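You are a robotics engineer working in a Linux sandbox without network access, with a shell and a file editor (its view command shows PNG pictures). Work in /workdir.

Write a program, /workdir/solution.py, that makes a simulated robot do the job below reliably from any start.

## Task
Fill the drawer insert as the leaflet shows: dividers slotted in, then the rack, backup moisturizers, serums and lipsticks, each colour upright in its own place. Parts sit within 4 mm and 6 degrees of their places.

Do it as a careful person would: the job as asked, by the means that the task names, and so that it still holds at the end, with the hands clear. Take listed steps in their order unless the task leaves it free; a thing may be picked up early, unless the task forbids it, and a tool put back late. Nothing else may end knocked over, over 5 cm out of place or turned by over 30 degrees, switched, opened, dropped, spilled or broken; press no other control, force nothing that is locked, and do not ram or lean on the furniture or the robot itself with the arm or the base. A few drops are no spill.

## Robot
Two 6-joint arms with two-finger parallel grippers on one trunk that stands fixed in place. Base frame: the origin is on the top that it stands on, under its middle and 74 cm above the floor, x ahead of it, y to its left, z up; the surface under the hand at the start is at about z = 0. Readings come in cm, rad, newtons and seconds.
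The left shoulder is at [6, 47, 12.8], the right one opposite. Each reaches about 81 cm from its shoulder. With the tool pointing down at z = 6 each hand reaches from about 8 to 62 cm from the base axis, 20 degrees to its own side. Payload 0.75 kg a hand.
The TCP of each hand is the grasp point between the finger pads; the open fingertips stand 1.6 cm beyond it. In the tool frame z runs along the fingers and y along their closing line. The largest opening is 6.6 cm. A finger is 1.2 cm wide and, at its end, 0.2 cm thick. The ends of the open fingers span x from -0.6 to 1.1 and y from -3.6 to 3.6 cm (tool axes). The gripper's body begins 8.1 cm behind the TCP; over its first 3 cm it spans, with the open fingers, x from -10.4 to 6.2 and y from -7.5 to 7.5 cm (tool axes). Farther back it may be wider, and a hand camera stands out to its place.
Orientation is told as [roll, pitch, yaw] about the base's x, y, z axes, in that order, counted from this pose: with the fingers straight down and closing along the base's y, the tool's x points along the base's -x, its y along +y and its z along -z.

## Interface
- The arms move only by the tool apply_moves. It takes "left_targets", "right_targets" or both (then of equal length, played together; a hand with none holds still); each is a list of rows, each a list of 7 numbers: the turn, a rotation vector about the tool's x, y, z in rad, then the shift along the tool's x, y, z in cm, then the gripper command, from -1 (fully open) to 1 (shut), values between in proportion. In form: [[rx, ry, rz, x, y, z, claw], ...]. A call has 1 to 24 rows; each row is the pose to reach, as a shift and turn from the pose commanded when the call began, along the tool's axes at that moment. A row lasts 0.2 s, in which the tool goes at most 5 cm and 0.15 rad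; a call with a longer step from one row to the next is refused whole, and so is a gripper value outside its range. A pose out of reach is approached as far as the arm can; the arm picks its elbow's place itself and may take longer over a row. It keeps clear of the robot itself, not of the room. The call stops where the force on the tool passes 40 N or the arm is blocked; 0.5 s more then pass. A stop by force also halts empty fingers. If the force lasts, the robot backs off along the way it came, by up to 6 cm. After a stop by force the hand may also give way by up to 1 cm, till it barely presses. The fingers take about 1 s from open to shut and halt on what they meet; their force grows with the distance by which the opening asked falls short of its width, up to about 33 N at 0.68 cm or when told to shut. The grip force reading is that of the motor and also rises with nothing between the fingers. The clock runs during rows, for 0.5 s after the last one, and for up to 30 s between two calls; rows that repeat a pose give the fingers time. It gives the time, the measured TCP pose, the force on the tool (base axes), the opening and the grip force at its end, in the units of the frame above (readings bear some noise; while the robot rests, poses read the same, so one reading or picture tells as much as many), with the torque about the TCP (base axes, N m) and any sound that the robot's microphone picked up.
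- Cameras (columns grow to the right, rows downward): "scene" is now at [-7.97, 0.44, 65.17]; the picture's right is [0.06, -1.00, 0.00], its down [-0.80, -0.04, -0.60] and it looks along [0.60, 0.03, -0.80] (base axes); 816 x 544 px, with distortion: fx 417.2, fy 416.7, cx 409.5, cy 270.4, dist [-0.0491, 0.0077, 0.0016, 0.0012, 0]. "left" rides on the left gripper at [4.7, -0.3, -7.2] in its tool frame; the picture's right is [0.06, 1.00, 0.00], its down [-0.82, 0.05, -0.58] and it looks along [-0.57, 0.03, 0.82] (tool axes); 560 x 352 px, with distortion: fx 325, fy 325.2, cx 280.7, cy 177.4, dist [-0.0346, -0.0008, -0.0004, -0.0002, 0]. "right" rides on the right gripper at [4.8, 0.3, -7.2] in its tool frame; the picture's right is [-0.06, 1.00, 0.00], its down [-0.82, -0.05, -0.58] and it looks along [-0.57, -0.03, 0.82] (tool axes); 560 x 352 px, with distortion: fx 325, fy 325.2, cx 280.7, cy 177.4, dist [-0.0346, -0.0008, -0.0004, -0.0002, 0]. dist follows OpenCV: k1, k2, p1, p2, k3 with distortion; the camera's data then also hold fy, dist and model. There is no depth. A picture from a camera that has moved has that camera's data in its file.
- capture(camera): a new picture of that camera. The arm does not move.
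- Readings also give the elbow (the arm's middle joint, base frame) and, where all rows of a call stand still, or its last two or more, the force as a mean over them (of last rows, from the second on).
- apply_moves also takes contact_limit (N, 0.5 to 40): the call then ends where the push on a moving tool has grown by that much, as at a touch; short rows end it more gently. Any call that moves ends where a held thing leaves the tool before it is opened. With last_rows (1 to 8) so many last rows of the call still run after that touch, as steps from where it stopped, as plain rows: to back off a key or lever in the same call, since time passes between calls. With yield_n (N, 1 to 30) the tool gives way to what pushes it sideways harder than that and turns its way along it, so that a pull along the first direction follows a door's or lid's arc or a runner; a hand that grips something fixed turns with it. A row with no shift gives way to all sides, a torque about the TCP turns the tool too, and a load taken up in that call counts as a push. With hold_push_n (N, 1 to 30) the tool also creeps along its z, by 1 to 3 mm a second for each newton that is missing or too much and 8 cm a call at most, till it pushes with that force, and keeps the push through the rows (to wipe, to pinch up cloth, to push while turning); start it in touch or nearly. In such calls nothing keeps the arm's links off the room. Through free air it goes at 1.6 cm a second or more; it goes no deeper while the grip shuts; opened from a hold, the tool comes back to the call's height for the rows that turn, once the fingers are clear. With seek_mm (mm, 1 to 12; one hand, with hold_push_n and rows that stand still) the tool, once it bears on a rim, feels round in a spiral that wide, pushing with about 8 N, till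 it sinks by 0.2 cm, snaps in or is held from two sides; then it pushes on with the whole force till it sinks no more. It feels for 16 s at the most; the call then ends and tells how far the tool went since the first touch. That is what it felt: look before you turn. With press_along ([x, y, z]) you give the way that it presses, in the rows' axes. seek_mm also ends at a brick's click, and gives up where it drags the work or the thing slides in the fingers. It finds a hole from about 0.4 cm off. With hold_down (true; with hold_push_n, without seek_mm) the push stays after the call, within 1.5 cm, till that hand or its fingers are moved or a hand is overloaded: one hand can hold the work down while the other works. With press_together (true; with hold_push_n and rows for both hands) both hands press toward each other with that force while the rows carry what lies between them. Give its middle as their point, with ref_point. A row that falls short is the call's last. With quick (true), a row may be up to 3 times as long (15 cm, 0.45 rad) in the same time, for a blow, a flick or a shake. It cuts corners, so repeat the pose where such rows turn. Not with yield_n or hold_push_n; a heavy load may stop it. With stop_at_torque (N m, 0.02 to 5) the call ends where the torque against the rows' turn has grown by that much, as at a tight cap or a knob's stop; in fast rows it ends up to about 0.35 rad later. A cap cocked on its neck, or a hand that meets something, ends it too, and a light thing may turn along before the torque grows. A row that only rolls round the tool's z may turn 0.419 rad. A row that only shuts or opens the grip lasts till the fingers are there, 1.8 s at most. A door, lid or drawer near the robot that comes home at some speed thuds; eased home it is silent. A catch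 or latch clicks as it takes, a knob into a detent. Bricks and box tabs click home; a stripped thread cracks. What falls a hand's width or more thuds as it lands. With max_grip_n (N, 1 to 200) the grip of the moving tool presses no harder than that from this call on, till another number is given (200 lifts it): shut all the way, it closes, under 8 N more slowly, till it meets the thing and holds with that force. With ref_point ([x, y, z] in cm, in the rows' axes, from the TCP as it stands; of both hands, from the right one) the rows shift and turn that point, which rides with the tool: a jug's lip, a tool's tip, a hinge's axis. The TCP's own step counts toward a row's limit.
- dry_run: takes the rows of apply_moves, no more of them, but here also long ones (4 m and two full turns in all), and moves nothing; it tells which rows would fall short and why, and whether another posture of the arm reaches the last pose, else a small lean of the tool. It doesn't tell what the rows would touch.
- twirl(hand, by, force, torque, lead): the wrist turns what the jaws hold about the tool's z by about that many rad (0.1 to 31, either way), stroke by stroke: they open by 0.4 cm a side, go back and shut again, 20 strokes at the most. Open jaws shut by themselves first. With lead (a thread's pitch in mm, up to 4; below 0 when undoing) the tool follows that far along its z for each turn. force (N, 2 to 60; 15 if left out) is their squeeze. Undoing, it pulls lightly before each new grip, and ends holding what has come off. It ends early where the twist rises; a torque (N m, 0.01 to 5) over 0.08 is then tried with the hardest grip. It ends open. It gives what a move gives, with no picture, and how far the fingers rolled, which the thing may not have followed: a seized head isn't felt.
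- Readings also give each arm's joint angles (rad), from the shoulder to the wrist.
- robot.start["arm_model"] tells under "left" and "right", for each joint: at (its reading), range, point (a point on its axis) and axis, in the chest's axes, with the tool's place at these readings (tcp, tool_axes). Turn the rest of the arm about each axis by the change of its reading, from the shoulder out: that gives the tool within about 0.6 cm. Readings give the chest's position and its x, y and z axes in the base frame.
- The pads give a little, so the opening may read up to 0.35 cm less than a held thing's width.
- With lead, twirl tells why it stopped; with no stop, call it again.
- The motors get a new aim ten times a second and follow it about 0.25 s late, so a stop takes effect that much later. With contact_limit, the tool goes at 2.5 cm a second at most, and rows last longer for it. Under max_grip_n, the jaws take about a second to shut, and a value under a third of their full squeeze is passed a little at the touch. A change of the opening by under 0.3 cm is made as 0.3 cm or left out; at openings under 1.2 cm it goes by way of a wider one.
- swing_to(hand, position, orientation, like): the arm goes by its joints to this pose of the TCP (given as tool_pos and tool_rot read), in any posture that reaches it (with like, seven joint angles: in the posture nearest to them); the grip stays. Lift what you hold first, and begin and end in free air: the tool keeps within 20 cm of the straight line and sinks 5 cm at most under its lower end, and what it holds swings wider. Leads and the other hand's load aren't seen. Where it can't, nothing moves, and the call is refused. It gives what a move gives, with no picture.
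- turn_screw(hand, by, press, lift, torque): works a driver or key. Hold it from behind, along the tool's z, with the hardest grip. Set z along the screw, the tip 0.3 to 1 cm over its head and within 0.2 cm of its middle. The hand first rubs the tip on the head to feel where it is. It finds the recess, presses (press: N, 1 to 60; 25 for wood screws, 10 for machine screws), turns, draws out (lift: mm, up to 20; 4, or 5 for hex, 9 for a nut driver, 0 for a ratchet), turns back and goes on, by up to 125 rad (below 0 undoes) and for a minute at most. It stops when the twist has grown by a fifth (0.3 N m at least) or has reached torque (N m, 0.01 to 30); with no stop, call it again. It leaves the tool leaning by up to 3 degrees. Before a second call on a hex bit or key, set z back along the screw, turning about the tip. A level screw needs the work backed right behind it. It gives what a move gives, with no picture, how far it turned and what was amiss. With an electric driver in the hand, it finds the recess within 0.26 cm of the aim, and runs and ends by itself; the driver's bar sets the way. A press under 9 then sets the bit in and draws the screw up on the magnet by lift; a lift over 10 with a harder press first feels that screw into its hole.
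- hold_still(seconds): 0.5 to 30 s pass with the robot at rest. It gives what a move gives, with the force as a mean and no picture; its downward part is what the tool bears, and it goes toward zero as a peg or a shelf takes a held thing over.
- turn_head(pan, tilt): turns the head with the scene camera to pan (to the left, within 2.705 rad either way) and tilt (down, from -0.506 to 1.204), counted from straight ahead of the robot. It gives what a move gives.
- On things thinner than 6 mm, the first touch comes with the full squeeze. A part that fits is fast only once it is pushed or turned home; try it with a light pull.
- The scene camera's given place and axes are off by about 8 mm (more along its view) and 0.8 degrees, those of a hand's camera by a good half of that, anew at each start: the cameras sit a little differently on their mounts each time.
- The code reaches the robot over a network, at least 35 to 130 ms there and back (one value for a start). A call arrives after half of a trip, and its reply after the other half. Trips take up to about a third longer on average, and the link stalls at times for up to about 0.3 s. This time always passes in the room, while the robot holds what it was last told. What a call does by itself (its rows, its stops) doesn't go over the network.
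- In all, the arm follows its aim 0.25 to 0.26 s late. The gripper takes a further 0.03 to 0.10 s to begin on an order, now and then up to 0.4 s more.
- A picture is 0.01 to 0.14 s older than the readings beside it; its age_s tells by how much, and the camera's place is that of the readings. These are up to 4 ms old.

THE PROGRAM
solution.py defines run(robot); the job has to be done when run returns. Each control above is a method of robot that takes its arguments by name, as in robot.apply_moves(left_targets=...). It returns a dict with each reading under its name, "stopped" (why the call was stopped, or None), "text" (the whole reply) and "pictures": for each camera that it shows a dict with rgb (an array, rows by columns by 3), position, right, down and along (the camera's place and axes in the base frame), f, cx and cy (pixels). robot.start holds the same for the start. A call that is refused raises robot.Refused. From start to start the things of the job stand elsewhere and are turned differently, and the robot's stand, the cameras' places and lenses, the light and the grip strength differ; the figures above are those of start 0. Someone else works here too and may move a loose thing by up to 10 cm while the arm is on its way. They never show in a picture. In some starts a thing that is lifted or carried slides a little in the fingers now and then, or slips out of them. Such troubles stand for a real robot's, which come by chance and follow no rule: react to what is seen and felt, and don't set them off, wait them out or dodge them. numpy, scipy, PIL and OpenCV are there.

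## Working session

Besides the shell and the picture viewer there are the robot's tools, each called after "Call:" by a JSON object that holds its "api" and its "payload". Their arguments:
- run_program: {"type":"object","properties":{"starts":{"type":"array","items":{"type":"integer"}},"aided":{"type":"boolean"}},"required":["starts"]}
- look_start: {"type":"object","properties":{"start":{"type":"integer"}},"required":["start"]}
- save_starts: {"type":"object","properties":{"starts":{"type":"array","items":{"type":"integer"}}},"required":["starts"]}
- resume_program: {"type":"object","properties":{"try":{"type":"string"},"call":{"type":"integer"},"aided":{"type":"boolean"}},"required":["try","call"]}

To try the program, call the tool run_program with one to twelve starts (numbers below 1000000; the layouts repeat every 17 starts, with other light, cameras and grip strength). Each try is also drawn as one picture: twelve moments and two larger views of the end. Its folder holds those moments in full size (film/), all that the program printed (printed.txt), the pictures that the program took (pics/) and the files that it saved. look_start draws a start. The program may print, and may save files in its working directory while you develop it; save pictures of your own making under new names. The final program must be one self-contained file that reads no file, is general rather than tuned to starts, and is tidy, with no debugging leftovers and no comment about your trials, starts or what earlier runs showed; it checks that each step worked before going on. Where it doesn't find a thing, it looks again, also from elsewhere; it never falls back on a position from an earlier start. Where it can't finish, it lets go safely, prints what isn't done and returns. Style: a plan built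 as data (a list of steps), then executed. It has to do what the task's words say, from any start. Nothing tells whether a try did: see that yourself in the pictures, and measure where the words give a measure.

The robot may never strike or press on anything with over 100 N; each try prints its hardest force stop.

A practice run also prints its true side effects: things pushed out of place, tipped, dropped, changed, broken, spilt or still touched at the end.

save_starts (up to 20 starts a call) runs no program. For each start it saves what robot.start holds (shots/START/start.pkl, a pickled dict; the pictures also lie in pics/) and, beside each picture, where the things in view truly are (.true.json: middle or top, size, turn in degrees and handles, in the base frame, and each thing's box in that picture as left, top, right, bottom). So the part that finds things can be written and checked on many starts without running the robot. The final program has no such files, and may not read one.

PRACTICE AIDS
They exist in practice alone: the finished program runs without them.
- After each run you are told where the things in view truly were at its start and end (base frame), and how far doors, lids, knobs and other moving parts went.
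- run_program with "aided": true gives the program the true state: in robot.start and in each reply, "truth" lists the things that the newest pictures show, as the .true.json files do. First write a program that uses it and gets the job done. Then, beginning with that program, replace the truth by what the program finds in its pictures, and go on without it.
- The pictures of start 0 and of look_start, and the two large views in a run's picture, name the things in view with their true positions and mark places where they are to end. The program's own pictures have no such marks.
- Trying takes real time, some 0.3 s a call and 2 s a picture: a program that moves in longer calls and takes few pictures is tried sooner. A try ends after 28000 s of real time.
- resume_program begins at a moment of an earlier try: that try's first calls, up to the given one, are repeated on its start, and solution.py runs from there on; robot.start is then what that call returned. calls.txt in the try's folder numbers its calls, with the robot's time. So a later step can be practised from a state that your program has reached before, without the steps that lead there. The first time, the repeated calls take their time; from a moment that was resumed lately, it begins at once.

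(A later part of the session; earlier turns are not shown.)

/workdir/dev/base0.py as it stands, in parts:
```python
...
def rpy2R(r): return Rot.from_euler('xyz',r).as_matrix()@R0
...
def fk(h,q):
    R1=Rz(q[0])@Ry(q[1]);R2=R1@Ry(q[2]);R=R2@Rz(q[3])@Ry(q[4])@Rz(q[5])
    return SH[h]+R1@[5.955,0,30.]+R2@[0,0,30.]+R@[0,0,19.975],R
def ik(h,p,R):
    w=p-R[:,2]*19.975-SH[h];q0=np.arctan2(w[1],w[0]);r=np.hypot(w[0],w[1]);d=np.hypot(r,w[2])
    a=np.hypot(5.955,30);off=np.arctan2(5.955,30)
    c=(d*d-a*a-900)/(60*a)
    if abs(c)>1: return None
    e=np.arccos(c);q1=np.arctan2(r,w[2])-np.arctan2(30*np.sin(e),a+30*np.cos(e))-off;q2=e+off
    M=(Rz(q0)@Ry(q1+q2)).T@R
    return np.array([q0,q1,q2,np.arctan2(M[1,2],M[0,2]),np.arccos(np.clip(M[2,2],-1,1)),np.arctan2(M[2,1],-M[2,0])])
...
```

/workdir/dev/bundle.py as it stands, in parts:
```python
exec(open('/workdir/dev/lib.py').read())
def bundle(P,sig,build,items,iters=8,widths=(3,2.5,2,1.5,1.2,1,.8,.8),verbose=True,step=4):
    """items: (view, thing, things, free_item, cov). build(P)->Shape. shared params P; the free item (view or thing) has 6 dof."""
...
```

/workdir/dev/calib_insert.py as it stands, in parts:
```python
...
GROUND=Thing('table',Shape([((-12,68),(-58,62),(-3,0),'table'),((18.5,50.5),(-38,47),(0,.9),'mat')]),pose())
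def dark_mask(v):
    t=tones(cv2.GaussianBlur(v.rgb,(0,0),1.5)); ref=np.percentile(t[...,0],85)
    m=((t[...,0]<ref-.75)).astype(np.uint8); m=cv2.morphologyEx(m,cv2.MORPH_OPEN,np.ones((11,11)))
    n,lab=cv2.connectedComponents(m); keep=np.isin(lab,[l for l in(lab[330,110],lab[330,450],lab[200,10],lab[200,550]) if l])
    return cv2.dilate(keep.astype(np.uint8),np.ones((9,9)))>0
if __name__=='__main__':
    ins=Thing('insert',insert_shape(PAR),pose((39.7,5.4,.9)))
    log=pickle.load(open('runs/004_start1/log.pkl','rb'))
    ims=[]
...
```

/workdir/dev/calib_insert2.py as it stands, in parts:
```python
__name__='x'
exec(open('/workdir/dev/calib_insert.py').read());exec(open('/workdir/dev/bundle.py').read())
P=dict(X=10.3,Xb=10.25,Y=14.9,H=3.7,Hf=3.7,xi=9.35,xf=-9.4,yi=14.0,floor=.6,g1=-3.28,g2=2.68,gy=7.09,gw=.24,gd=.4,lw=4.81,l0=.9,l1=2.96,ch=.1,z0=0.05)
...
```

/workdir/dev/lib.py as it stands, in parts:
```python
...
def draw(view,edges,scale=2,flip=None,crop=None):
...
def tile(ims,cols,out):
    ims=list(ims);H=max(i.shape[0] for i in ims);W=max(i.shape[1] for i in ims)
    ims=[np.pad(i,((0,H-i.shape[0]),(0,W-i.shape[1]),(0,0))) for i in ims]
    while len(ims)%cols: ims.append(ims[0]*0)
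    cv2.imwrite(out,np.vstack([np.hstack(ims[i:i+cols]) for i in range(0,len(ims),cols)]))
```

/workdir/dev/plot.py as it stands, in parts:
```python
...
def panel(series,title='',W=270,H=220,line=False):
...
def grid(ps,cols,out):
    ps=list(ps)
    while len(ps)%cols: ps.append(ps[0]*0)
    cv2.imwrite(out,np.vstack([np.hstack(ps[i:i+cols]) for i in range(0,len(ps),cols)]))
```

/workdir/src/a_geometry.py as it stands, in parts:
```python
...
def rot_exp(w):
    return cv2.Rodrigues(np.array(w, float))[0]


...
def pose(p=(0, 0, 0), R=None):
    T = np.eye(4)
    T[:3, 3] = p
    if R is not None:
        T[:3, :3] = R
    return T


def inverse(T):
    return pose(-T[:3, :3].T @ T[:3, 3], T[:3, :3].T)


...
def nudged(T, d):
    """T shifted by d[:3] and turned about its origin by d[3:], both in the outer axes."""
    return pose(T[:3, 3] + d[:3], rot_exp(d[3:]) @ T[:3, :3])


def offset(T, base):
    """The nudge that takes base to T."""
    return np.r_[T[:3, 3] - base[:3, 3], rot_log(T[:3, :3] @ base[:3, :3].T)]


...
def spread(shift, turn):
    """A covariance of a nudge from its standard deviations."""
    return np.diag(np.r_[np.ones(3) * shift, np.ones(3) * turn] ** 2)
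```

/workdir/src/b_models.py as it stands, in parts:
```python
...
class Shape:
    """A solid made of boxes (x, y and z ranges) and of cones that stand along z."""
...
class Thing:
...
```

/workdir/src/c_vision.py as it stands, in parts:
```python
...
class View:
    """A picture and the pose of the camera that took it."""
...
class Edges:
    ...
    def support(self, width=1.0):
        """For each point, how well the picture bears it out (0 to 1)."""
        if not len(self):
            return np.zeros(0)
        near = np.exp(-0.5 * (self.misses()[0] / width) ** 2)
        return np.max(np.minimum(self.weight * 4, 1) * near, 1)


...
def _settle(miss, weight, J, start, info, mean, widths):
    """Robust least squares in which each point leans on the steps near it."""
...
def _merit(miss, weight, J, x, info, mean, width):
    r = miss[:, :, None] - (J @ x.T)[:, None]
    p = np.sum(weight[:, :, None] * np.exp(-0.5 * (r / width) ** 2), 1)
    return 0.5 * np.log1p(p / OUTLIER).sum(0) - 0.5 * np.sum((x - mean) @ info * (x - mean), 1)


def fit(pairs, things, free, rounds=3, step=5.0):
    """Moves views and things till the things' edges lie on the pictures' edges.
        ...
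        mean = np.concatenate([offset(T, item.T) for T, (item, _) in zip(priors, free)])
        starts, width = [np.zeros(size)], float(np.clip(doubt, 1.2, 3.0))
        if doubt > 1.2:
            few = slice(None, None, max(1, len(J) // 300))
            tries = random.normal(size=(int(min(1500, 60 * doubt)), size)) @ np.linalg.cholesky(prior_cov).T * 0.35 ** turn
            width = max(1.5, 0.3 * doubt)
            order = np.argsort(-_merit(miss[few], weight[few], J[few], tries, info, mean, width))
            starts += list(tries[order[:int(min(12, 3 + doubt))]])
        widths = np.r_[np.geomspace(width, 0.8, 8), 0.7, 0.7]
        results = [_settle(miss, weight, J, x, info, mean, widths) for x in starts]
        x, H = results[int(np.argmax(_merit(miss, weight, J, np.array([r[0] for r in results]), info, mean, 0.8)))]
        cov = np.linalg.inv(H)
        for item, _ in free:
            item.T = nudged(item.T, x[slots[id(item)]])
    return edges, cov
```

View /workdir/v/b.png

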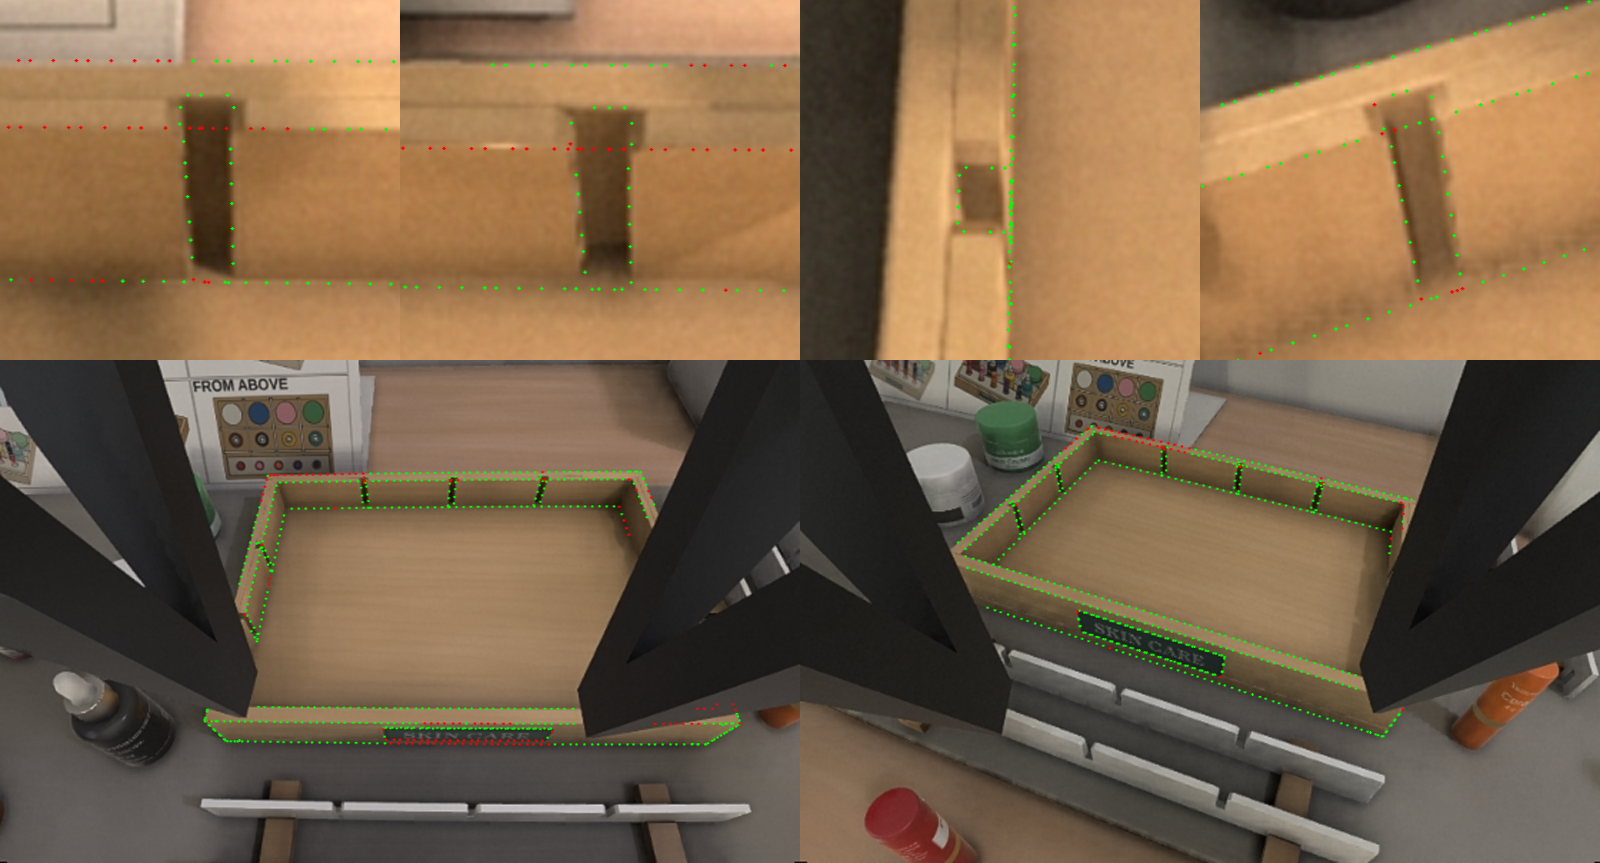

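```bash
cd /workdir
cat >> src/b_models.py <<'EOF'


# The insert: its origin is under its middle, x points to its back wall.
RIM, FLOOR = 3.7, 0.8
OUTER, INNER = (10.3, 14.9), (9.42, 14.0)
GROOVE_DEPTH = 0.41
LONG_GROOVES, SHORT_GROOVES = (2.755, -3.24), (7.1, 0.0, -7.1)


def insert_shape():
    (X, Y), (x, y), skin, tall = OUTER, INNER, 0.004, (0.07, RIM)
    boxes = [((-x, x), (-y, y), (0.07, FLOOR), 'wood'), ((-X - 0.03, -X), (-4.82, 4.82), (0.87, 2.96), 'label')]
    for s in (1, -1):
        boxes += [((s * x, s * X), (-Y, Y), tall, 'wood'), ((-X, X), (s * y, s * Y), tall, 'wood')]
        boxes += [((g - 0.237, g + 0.237), (s * (y - skin), s * (y + GROOVE_DEPTH)), (FLOOR, RIM + skin), 'groove')
                  for g in LONG_GROOVES]
    boxes += [((x - skin, x + GROOVE_DEPTH), (g - 0.237, g + 0.237), (FLOOR, RIM + skin), 'groove') for g in SHORT_GROOVES]
    return Shape(boxes)
EOF
cat > dev/camposes.py <<'EOF'
exec(open('/workdir/dev/lib.py').read())
GROUND=Thing('table',Shape([((-12,68),(-58,62),(-3,0),'table'),((18.5,50.5),(-38,47),(0,.9),'mat')]),pose())
src=open('dev/calib_insert.py').read();exec(src[src.index('def dark_mask'):src.index("if __name__")])
ins=Thing('insert',insert_shape(),pose((39.7,5.4,.9)))
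out={}
for run in('004_start1','004_start3','004_start5','005_start1','005_start3'):
    out[run]=[];prev=None
    for e in pickle.load(open(f'runs/{run}/log.pkl','rb')):
        if e['name'] not in('insert','step'): continue
        v=View(e['cam'],e['pic']); v.hidden=dark_mask(v)
        ed,cov=fit([(v,ins)],[GROUND,ins],[(v,spread(.7,.04))],rounds=4)
        out[run].append(dict(h=e['cam'],T=v.T,told=v.told,cov=cov,sup=ed[0].support().mean(),last=e['last'],cmd=e['cmd']))
    print(run,np.round([o['sup'] for o in out[run]],2).min(),np.sqrt(np.diag(out[run][0]['cov'])))
pickle.dump(out,open('dev/camposes.pkl','wb'))
EOF
python3 dev/camposes.py
cat > dev/t2.py <<'EOF'
exec(open('/workdir/dev/lib.py').read());import base0 as B;from plot import *
out=pickle.load(open('dev/camposes.pkl','rb'));ps=[]
for run in('005_start1','005_start3'):
    o=out[run];h='left'
    Tr=[pose(e['last'][h+'_tool_pos'],B.rpy2R(e['last'][h+'_tool_rot'])) for e in o]
    M=[inverse(a)@e['told'] for a,e in zip(Tr,o)];Mm=nudged(M[0],np.mean([offset(m,M[0]) for m in M],0))
    print('mount scatter',np.std([offset(m,Mm) for m in M],0))
    C=[pose(*e['cmd'][h]) for e in o]
    series=[[offset(T,L[0]) for T in L] for L in(C,Tr,[e['told']@inverse(Mm) for e in o],[e['T']@inverse(Mm) for e in o])]
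    series=np.array(series)
    ps+=[panel([(np.arange(len(o)),s[:,k]) for s in series],'xyzrpy'[k],W=550,H=230,line=True) for k in range(6)]
    for H in pickle.load(open(f'runs/{run}/hist.pkl','rb'))[3:11]: print(H[3],H[2]['time'],H[2]['left_tool_pos'],H[2]['left_tool_rot'],H[2]['left_ft_force'])
grid(ps,3,'v/a.png')
EOF
rm v/a.png; python3 dev/t2.py
```

```text
004_start1 0.47 [0.021 0.042 0.033 0.001 0.001 0.001]
004_start3 0.46 [0.024 0.082 0.024 0.002 0.001 0.001]
004_start5 0.49 [0.018 0.059 0.016 0.002 0.001 0.001]
005_start1 0.62 [0.05  0.032 0.019 0.001 0.002 0.001]
005_start3 0.63 [0.06  0.041 0.03  0.001 0.002 0.001]
mount scatter [0.017 0.016 0.023 0.001 0.001 0.001]
arrive 8.7 [37.7, 12.11, 15.91] [0.0, -0.248, -1.572] [-7.5, 7.9, -1.6]
still 9.8 [37.8, 12.01, 15.95] [0.0, -0.25, -1.572] [-9.2, 8.7, -4.2]
still 10.9 [37.81, 12.0, 15.96] [0.0, -0.25, -1.572] [-9.1, 7.1, -3.3]
still 12.0 [37.83, 12.0, 15.97] [0.0, -0.25, -1.572] [-8.5, 7.2, -2.8]
still 13.1 [37.84, 11.99, 15.98] [0.0, -0.25, -1.572] [-7.2, 5.2, -2.5]
still 16.8 [37.84, 11.97, 15.97] [0.0, -0.251, -1.572] [-6.9, 4.8, -1.6]
still 20.4 [37.86, 11.96, 15.97] [0.0, -0.251, -1.572] [-5.7, 4.4, -0.8]
still 24.0 [37.88, 11.95, 15.97] [0.0, -0.251, -1.572] [-3.6, 3.5, -0.8]
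mount scatter [0.017 0.018 0.019 0.001 0.001 0.001]
arrive 8.1 [37.86, 12.31, 16.04] [0.003, -0.245, -1.569] [-9.1, 7.7, -3.4]
still 9.1 [37.89, 12.27, 16.07] [0.002, -0.243, -1.571] [-8.6, 7.6, -4.1]
still 10.2 [37.9, 12.27, 16.08] [0.002, -0.245, -1.571] [-8.4, 7.6, -2.3]
still 11.2 [37.91, 12.26, 16.09] [0.003, -0.245, -1.571] [-7.9, 7.7, -3.2]
still 12.3 [37.9, 12.25, 16.1] [0.003, -0.245, -1.571] [-8.6, 7.3, -3.0]
still 15.9 [37.93, 12.24, 16.12] [0.003, -0.245, -1.571] [-6.9, 6.4, -2.5]
still 19.4 [37.95, 12.23, 16.12] [0.003, -0.245, -1.571] [-5.7, 4.5, -1.2]
still 23.0 [37.97, 12.21, 16.13] [0.002, -0.245, -1.571] [-4.5, 3.3, -1.0]
```

View /workdir/v/a.png

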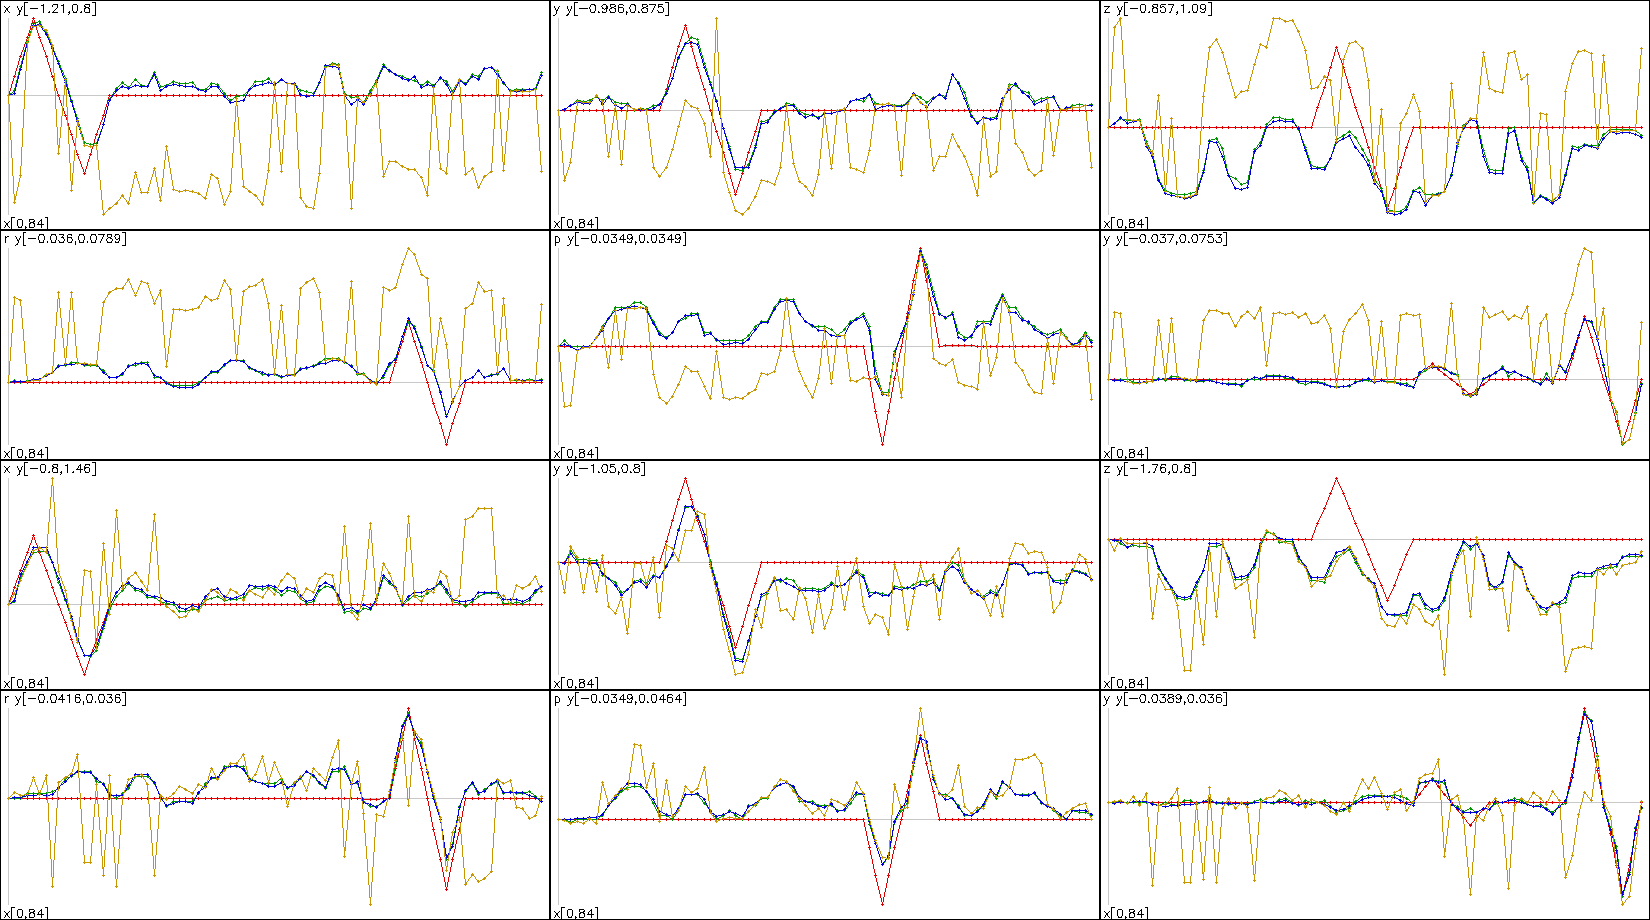

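```bash
cd /workdir; cat > dev/t2.py <<'EOF'
exec(open('/workdir/dev/lib.py').read());import base0 as B;from plot import *
out=pickle.load(open('dev/camposes.pkl','rb'));ps=[]
for run in('005_start1','005_start3'):
    o=out[run];h='left'
    Tr=[pose(e['last'][h+'_tool_pos'],B.rpy2R(e['last'][h+'_tool_rot'])) for e in o]
    M=[inverse(a)@e['told'] for a,e in zip(Tr,o)];Mm=nudged(M[0],np.mean([offset(m,M[0]) for m in M],0))
    qc=np.array([B.ik(h,*e['cmd'][h]) for e in o]);T=[e['told']@inverse(Mm) for e in o];q=np.array([B.ik(h,t[:3,3],t[:3,:3]) for t in T])
    ps+=[panel([(np.arange(len(o)),s[:,k]-qc[0,k]) for s in (qc,q)],f'q{k}',W=550,H=200,line=True) for k in range(6)]
grid(ps,3,'v/a.png')
GROUND=Thing('table',Shape([((-12,68),(-58,62),(-3,0),'table'),((18.5,50.5),(-38,47),(0,.9),'mat')]),pose())
src=open('dev/calib_insert.py').read();exec(src[src.index('def dark_mask'):src.index("if __name__")])
ins=Thing('insert',insert_shape(),pose((39.7,5.4,.9)))
L=[e for e in pickle.load(open(f'runs/005_start1/log.pkl','rb')) if e['name']=='step'];ims=[]
for k in(0,1):
    v=View('left',L[k]['pic']);v.hidden=dark_mask(v);v.T=out['005_start1'][k]['T'];ed,_=fit([(v,ins)],[GROUND,ins],[(v,spread(.03,.001))],rounds=1);ims.append(draw(v,ed,1.47));print(offset(v.T,v.told),ed[0].support().mean())
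a=cv2.imread('v/a.png');b=np.hstack(ims);cv2.imwrite('v/a.png',np.vstack([a[:,:b.shape[1]],b]))
EOF
rm v/a.png; python3 dev/t2.py
```

```text
[ 0.125 -0.601 -0.127 -0.012  0.027  0.059] 0.7163910906832299
[-1.369 -1.583  1.129  0.037  0.003  0.098] 0.6640349282659904
```

View /workdir/v/a.png

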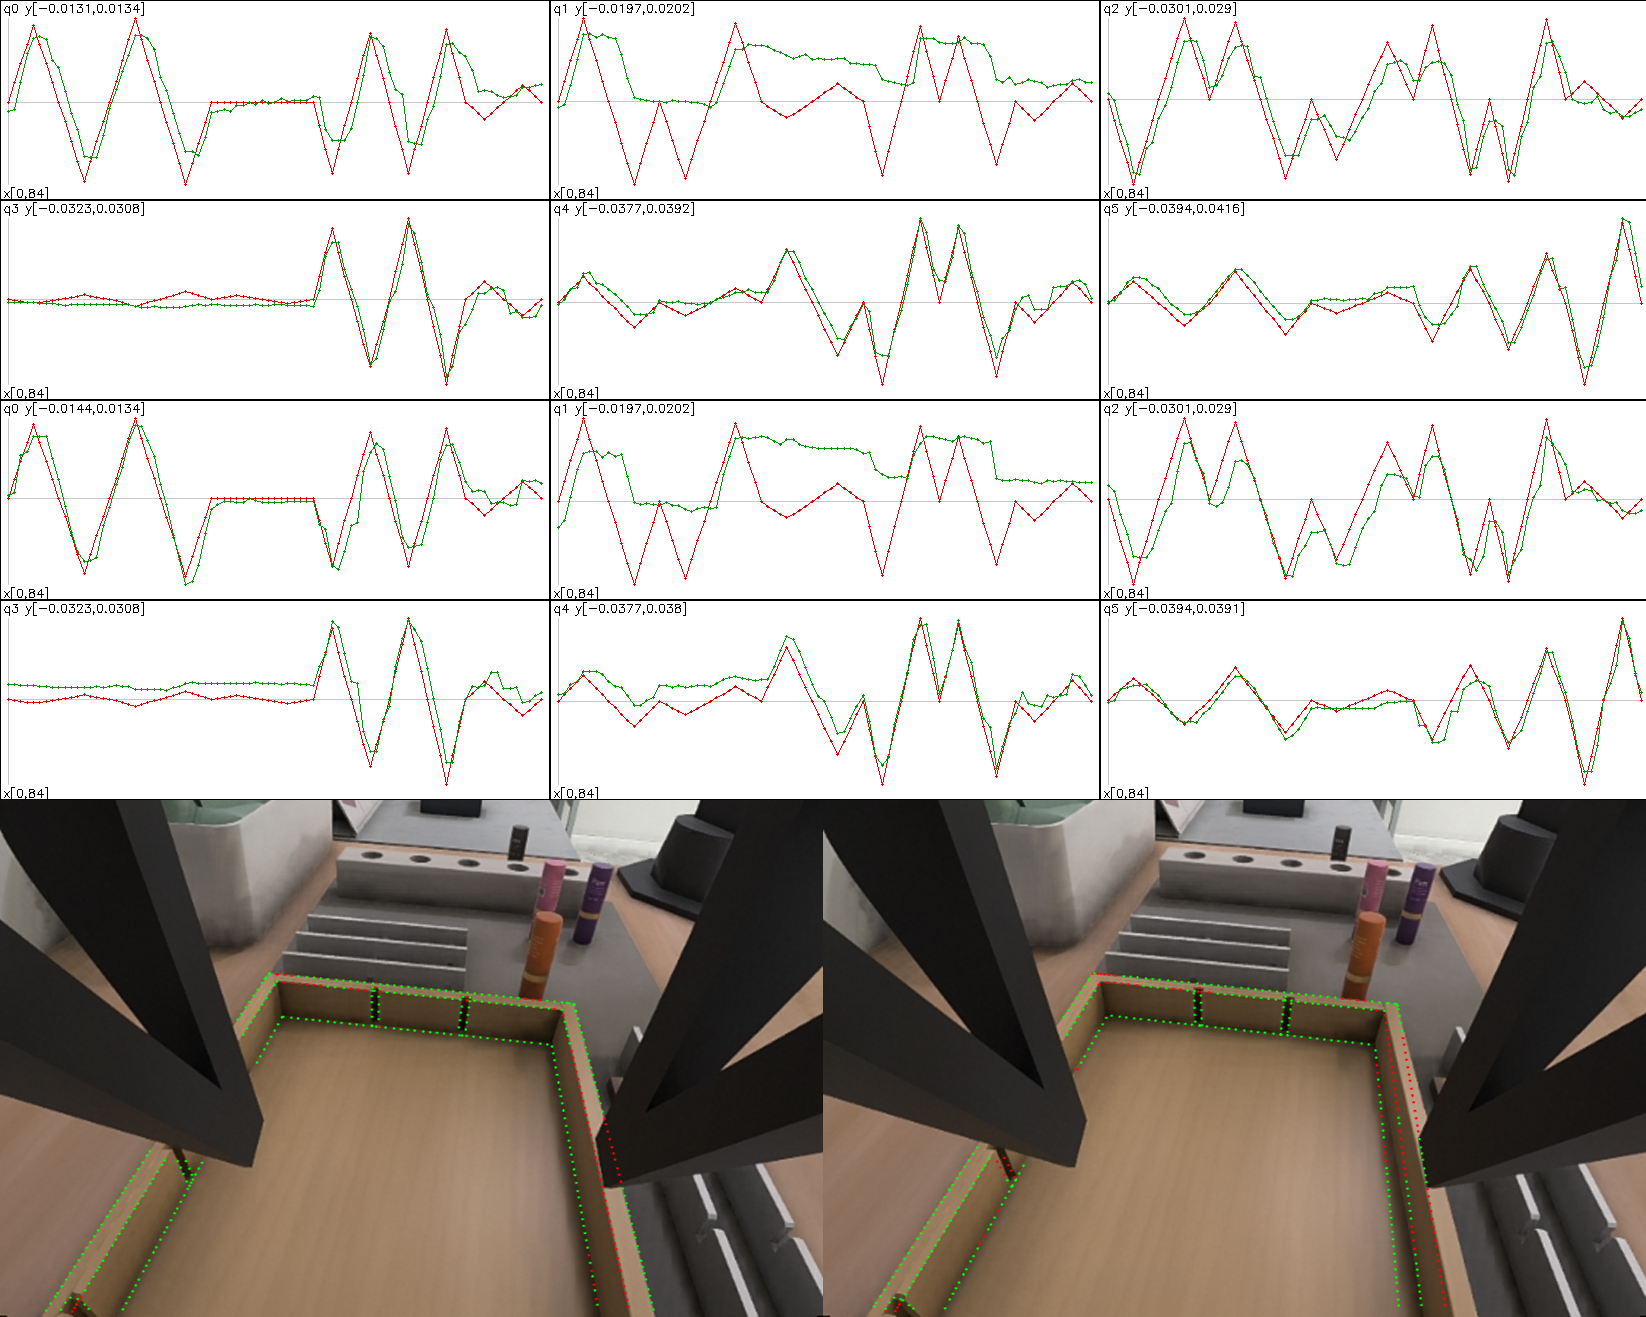

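```bash
cd /workdir; python3 - <<'EOF'
p='src/c_vision.py';s=open(p).read()
a=s.index("        widths = np.r_[np.geomspace(width");b=s.index("        cov = np.linalg.inv(H)")
s=s[:a]+'''        results = []
        for hop in range(3 if doubt > 1.2 else 1):
            widths = np.r_[np.geomspace(width, 0.8, 7), 0.7, 0.7]
            results += [_settle(miss, weight, J, x, info, mean, widths) for x in starts]
            merits = _merit(miss, weight, J, np.array([r[0] for r in results]), info, mean, 0.8)
            x, H = results[int(np.argmax(merits))]
            results, width = [(x, H)], min(width, 2.0)
            wider = np.linalg.cholesky(np.linalg.inv(info + (H - info) * min(0.1, 0.6 / len(J))))
            starts = x + random.normal(size=(8, size)) @ wider.T
'''+s[b:]
open(p,'w').write(s)
EOF
sed -i 's/spread(.7,.04)/spread(.5,.04)/' dev/camposes.py; time python3 dev/camposes.py
cat > dev/t3.py <<'EOF'
exec(open('/workdir/dev/lib.py').read());import base0 as B;from plot import *
from scipy.optimize import least_squares
out=pickle.load(open('dev/camposes.pkl','rb'))
MT={'left':pose((4.75,-.3,-7.2),rot_exp([-.4905,-.4618,1.4595])),'right':pose((4.74,.28,-7.19),rot_exp([-.4695,-.4985,1.5743]))}
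ps=[]
for run in('004_start1','004_start3','004_start5'):
  for h in('left','right'):
    o=[e for e in out[run] if e['h']==h]
    Tr=[pose(e['last'][h+'_tool_pos'],B.rpy2R(e['last'][h+'_tool_rot'])) for e in o]
    M=[inverse(a)@e['told'] for a,e in zip(Tr,o)];Mm=nudged(M[0],np.mean([offset(m,M[0]) for m in M],0))
    T=[e['told']@inverse(Mm) for e in o];q=np.array([B.ik(h,t[:3,3],t[:3,:3]) for t in T])
    def res(x,raw=False):
        r=[]
        for e,qq in zip(o,q):
            d=offset(e['T'],pose(*B.fk(h,qq+x[:6]))@Mm@pose(x[6:9],rot_exp(x[9:12])))
            r.append(d if raw else d/np.r_[[.1]*3,[.004]*3])
        return np.array(r) if raw else np.r_[np.ravel(r),x[:6]/.05,x[6:9]/.4,x[9:12]/.01]
    x=least_squares(res,np.zeros(12),loss='soft_l1').x;r=res(x,True)
    print(run,h,x[:6],x[6:9],x[9:],'rms',r.std(0))
    qt=np.array([B.ik(h,t[:3,3],t[:3,:3]) for t in [e['T']@inverse(Mm@pose(x[6:9],rot_exp(x[9:12]))) for e in o]])
    dq=np.diff(q,axis=0,prepend=q[:1])
    ps.append((q,dq,qt-q-x[:6]))
grid([panel([(p[0][:,j],p[2][:,j]) for p in ps],f'dq{j} vs q') for j in range(6)]+[panel([(p[1][:,j],p[2][:,j]) for p in ps],f'dq{j} vs step') for j in range(6)],6,'v/a.png')
EOF
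rm v/a.png; python3 dev/t3.py
```

```text
004_start1 0.46 [0.021 0.042 0.033 0.001 0.001 0.001]
004_start3 0.44 [0.024 0.082 0.024 0.002 0.001 0.001]
004_start5 0.51 [0.018 0.058 0.016 0.002 0.001 0.001]
005_start1 0.64 [0.05  0.032 0.019 0.001 0.002 0.001]
005_start3 0.64 [0.059 0.041 0.03  0.001 0.002 0.001]
004_start1 left [ 0.006  0.001  0.006 -0.018 -0.002 -0.049] [0.353 0.482 0.443] [-0.003  0.001 -0.002] rms [0.048 0.032 0.101 0.002 0.001 0.002]
004_start1 right [-0.008  0.007 -0.004  0.003  0.022  0.038] [-0.244  0.353  1.205] [ 0.002 -0.003 -0.   ] rms [0.27  0.211 0.241 0.002 0.002 0.002]
004_start3 left [ 0.031 -0.006  0.008 -0.103 -0.001 -0.02 ] [ 0.221 -0.075 -0.333] [-0.003  0.    -0.002] rms [0.283 0.312 0.309 0.011 0.005 0.007]
004_start3 right [ 0.009  0.002  0.    -0.037  0.     0.028] [-0.078 -0.052  0.085] [ 0.01  -0.     0.001] rms [0.088 0.157 0.347 0.004 0.002 0.002]
004_start5 left [-0.014  0.016 -0.017  0.054  0.023  0.04 ] [0.02  0.4   0.371] [-0.004  0.001  0.002] rms [0.189 0.158 0.464 0.007 0.003 0.004]
004_start5 right [ 0.009 -0.007  0.001 -0.023 -0.004 -0.074] [ 0.003  0.535 -0.622] [ 0.001 -0.002 -0.004] rms [0.131 0.118 0.107 0.003 0.003 0.003]
real	0m52.005s
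user	1m33.919s
sys	0m4.871s
```

View /workdir/v/a.png

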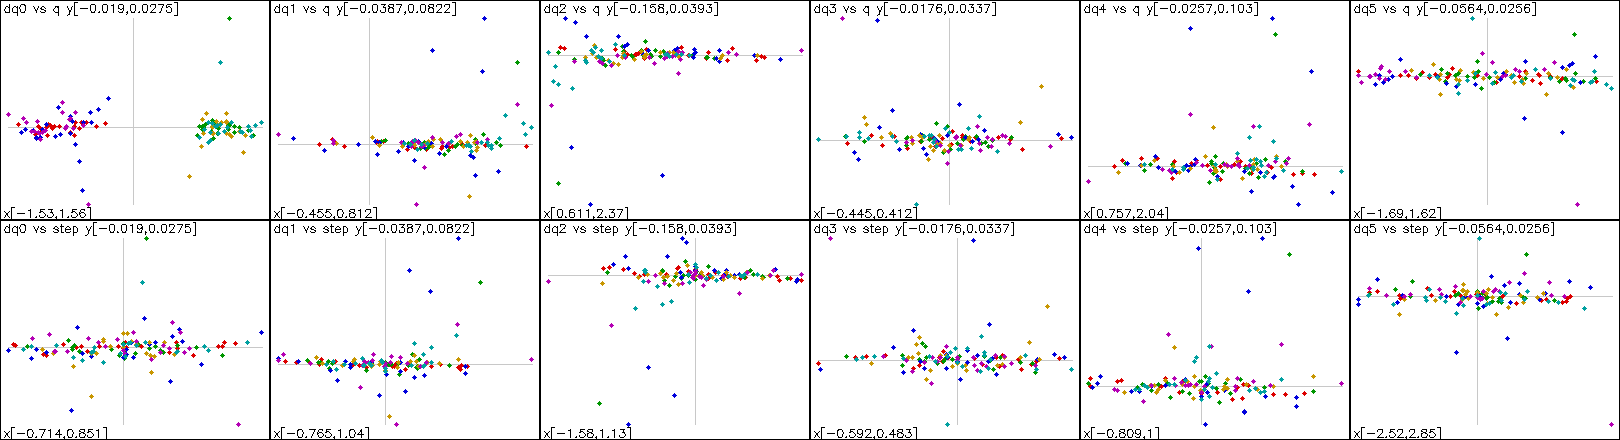

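```bash
cd /workdir; ls; ls src dev runs; wc -l src/*.py dev/*.py
```

```text
dev
pics
runs
shots
solution.py
src
start0
v
dev:
P.pkl
base0.py
bundle.py
calib_insert.py
calib_insert2.py
camposes.pkl
camposes.py
lib.py
mont.py
plot.py
t1.py
t2.py
t3.py

runs:
002_start11
003_start2
004_start1
004_start3
004_start5
005_start1
005_start2
005_start3

src:
a_geometry.py
b_models.py
c_vision.py
  104 src/a_geometry.py
  104 src/b_models.py
  286 src/c_vision.py
   52 dev/base0.py
   27 dev/bundle.py
   28 dev/calib_insert.py
   45 dev/calib_insert2.py
   14 dev/camposes.py
   20 dev/lib.py
   15 dev/mont.py
   18 dev/plot.py
   21 dev/t1.py
   16 dev/t2.py
   23 dev/t3.py
  773 total
```

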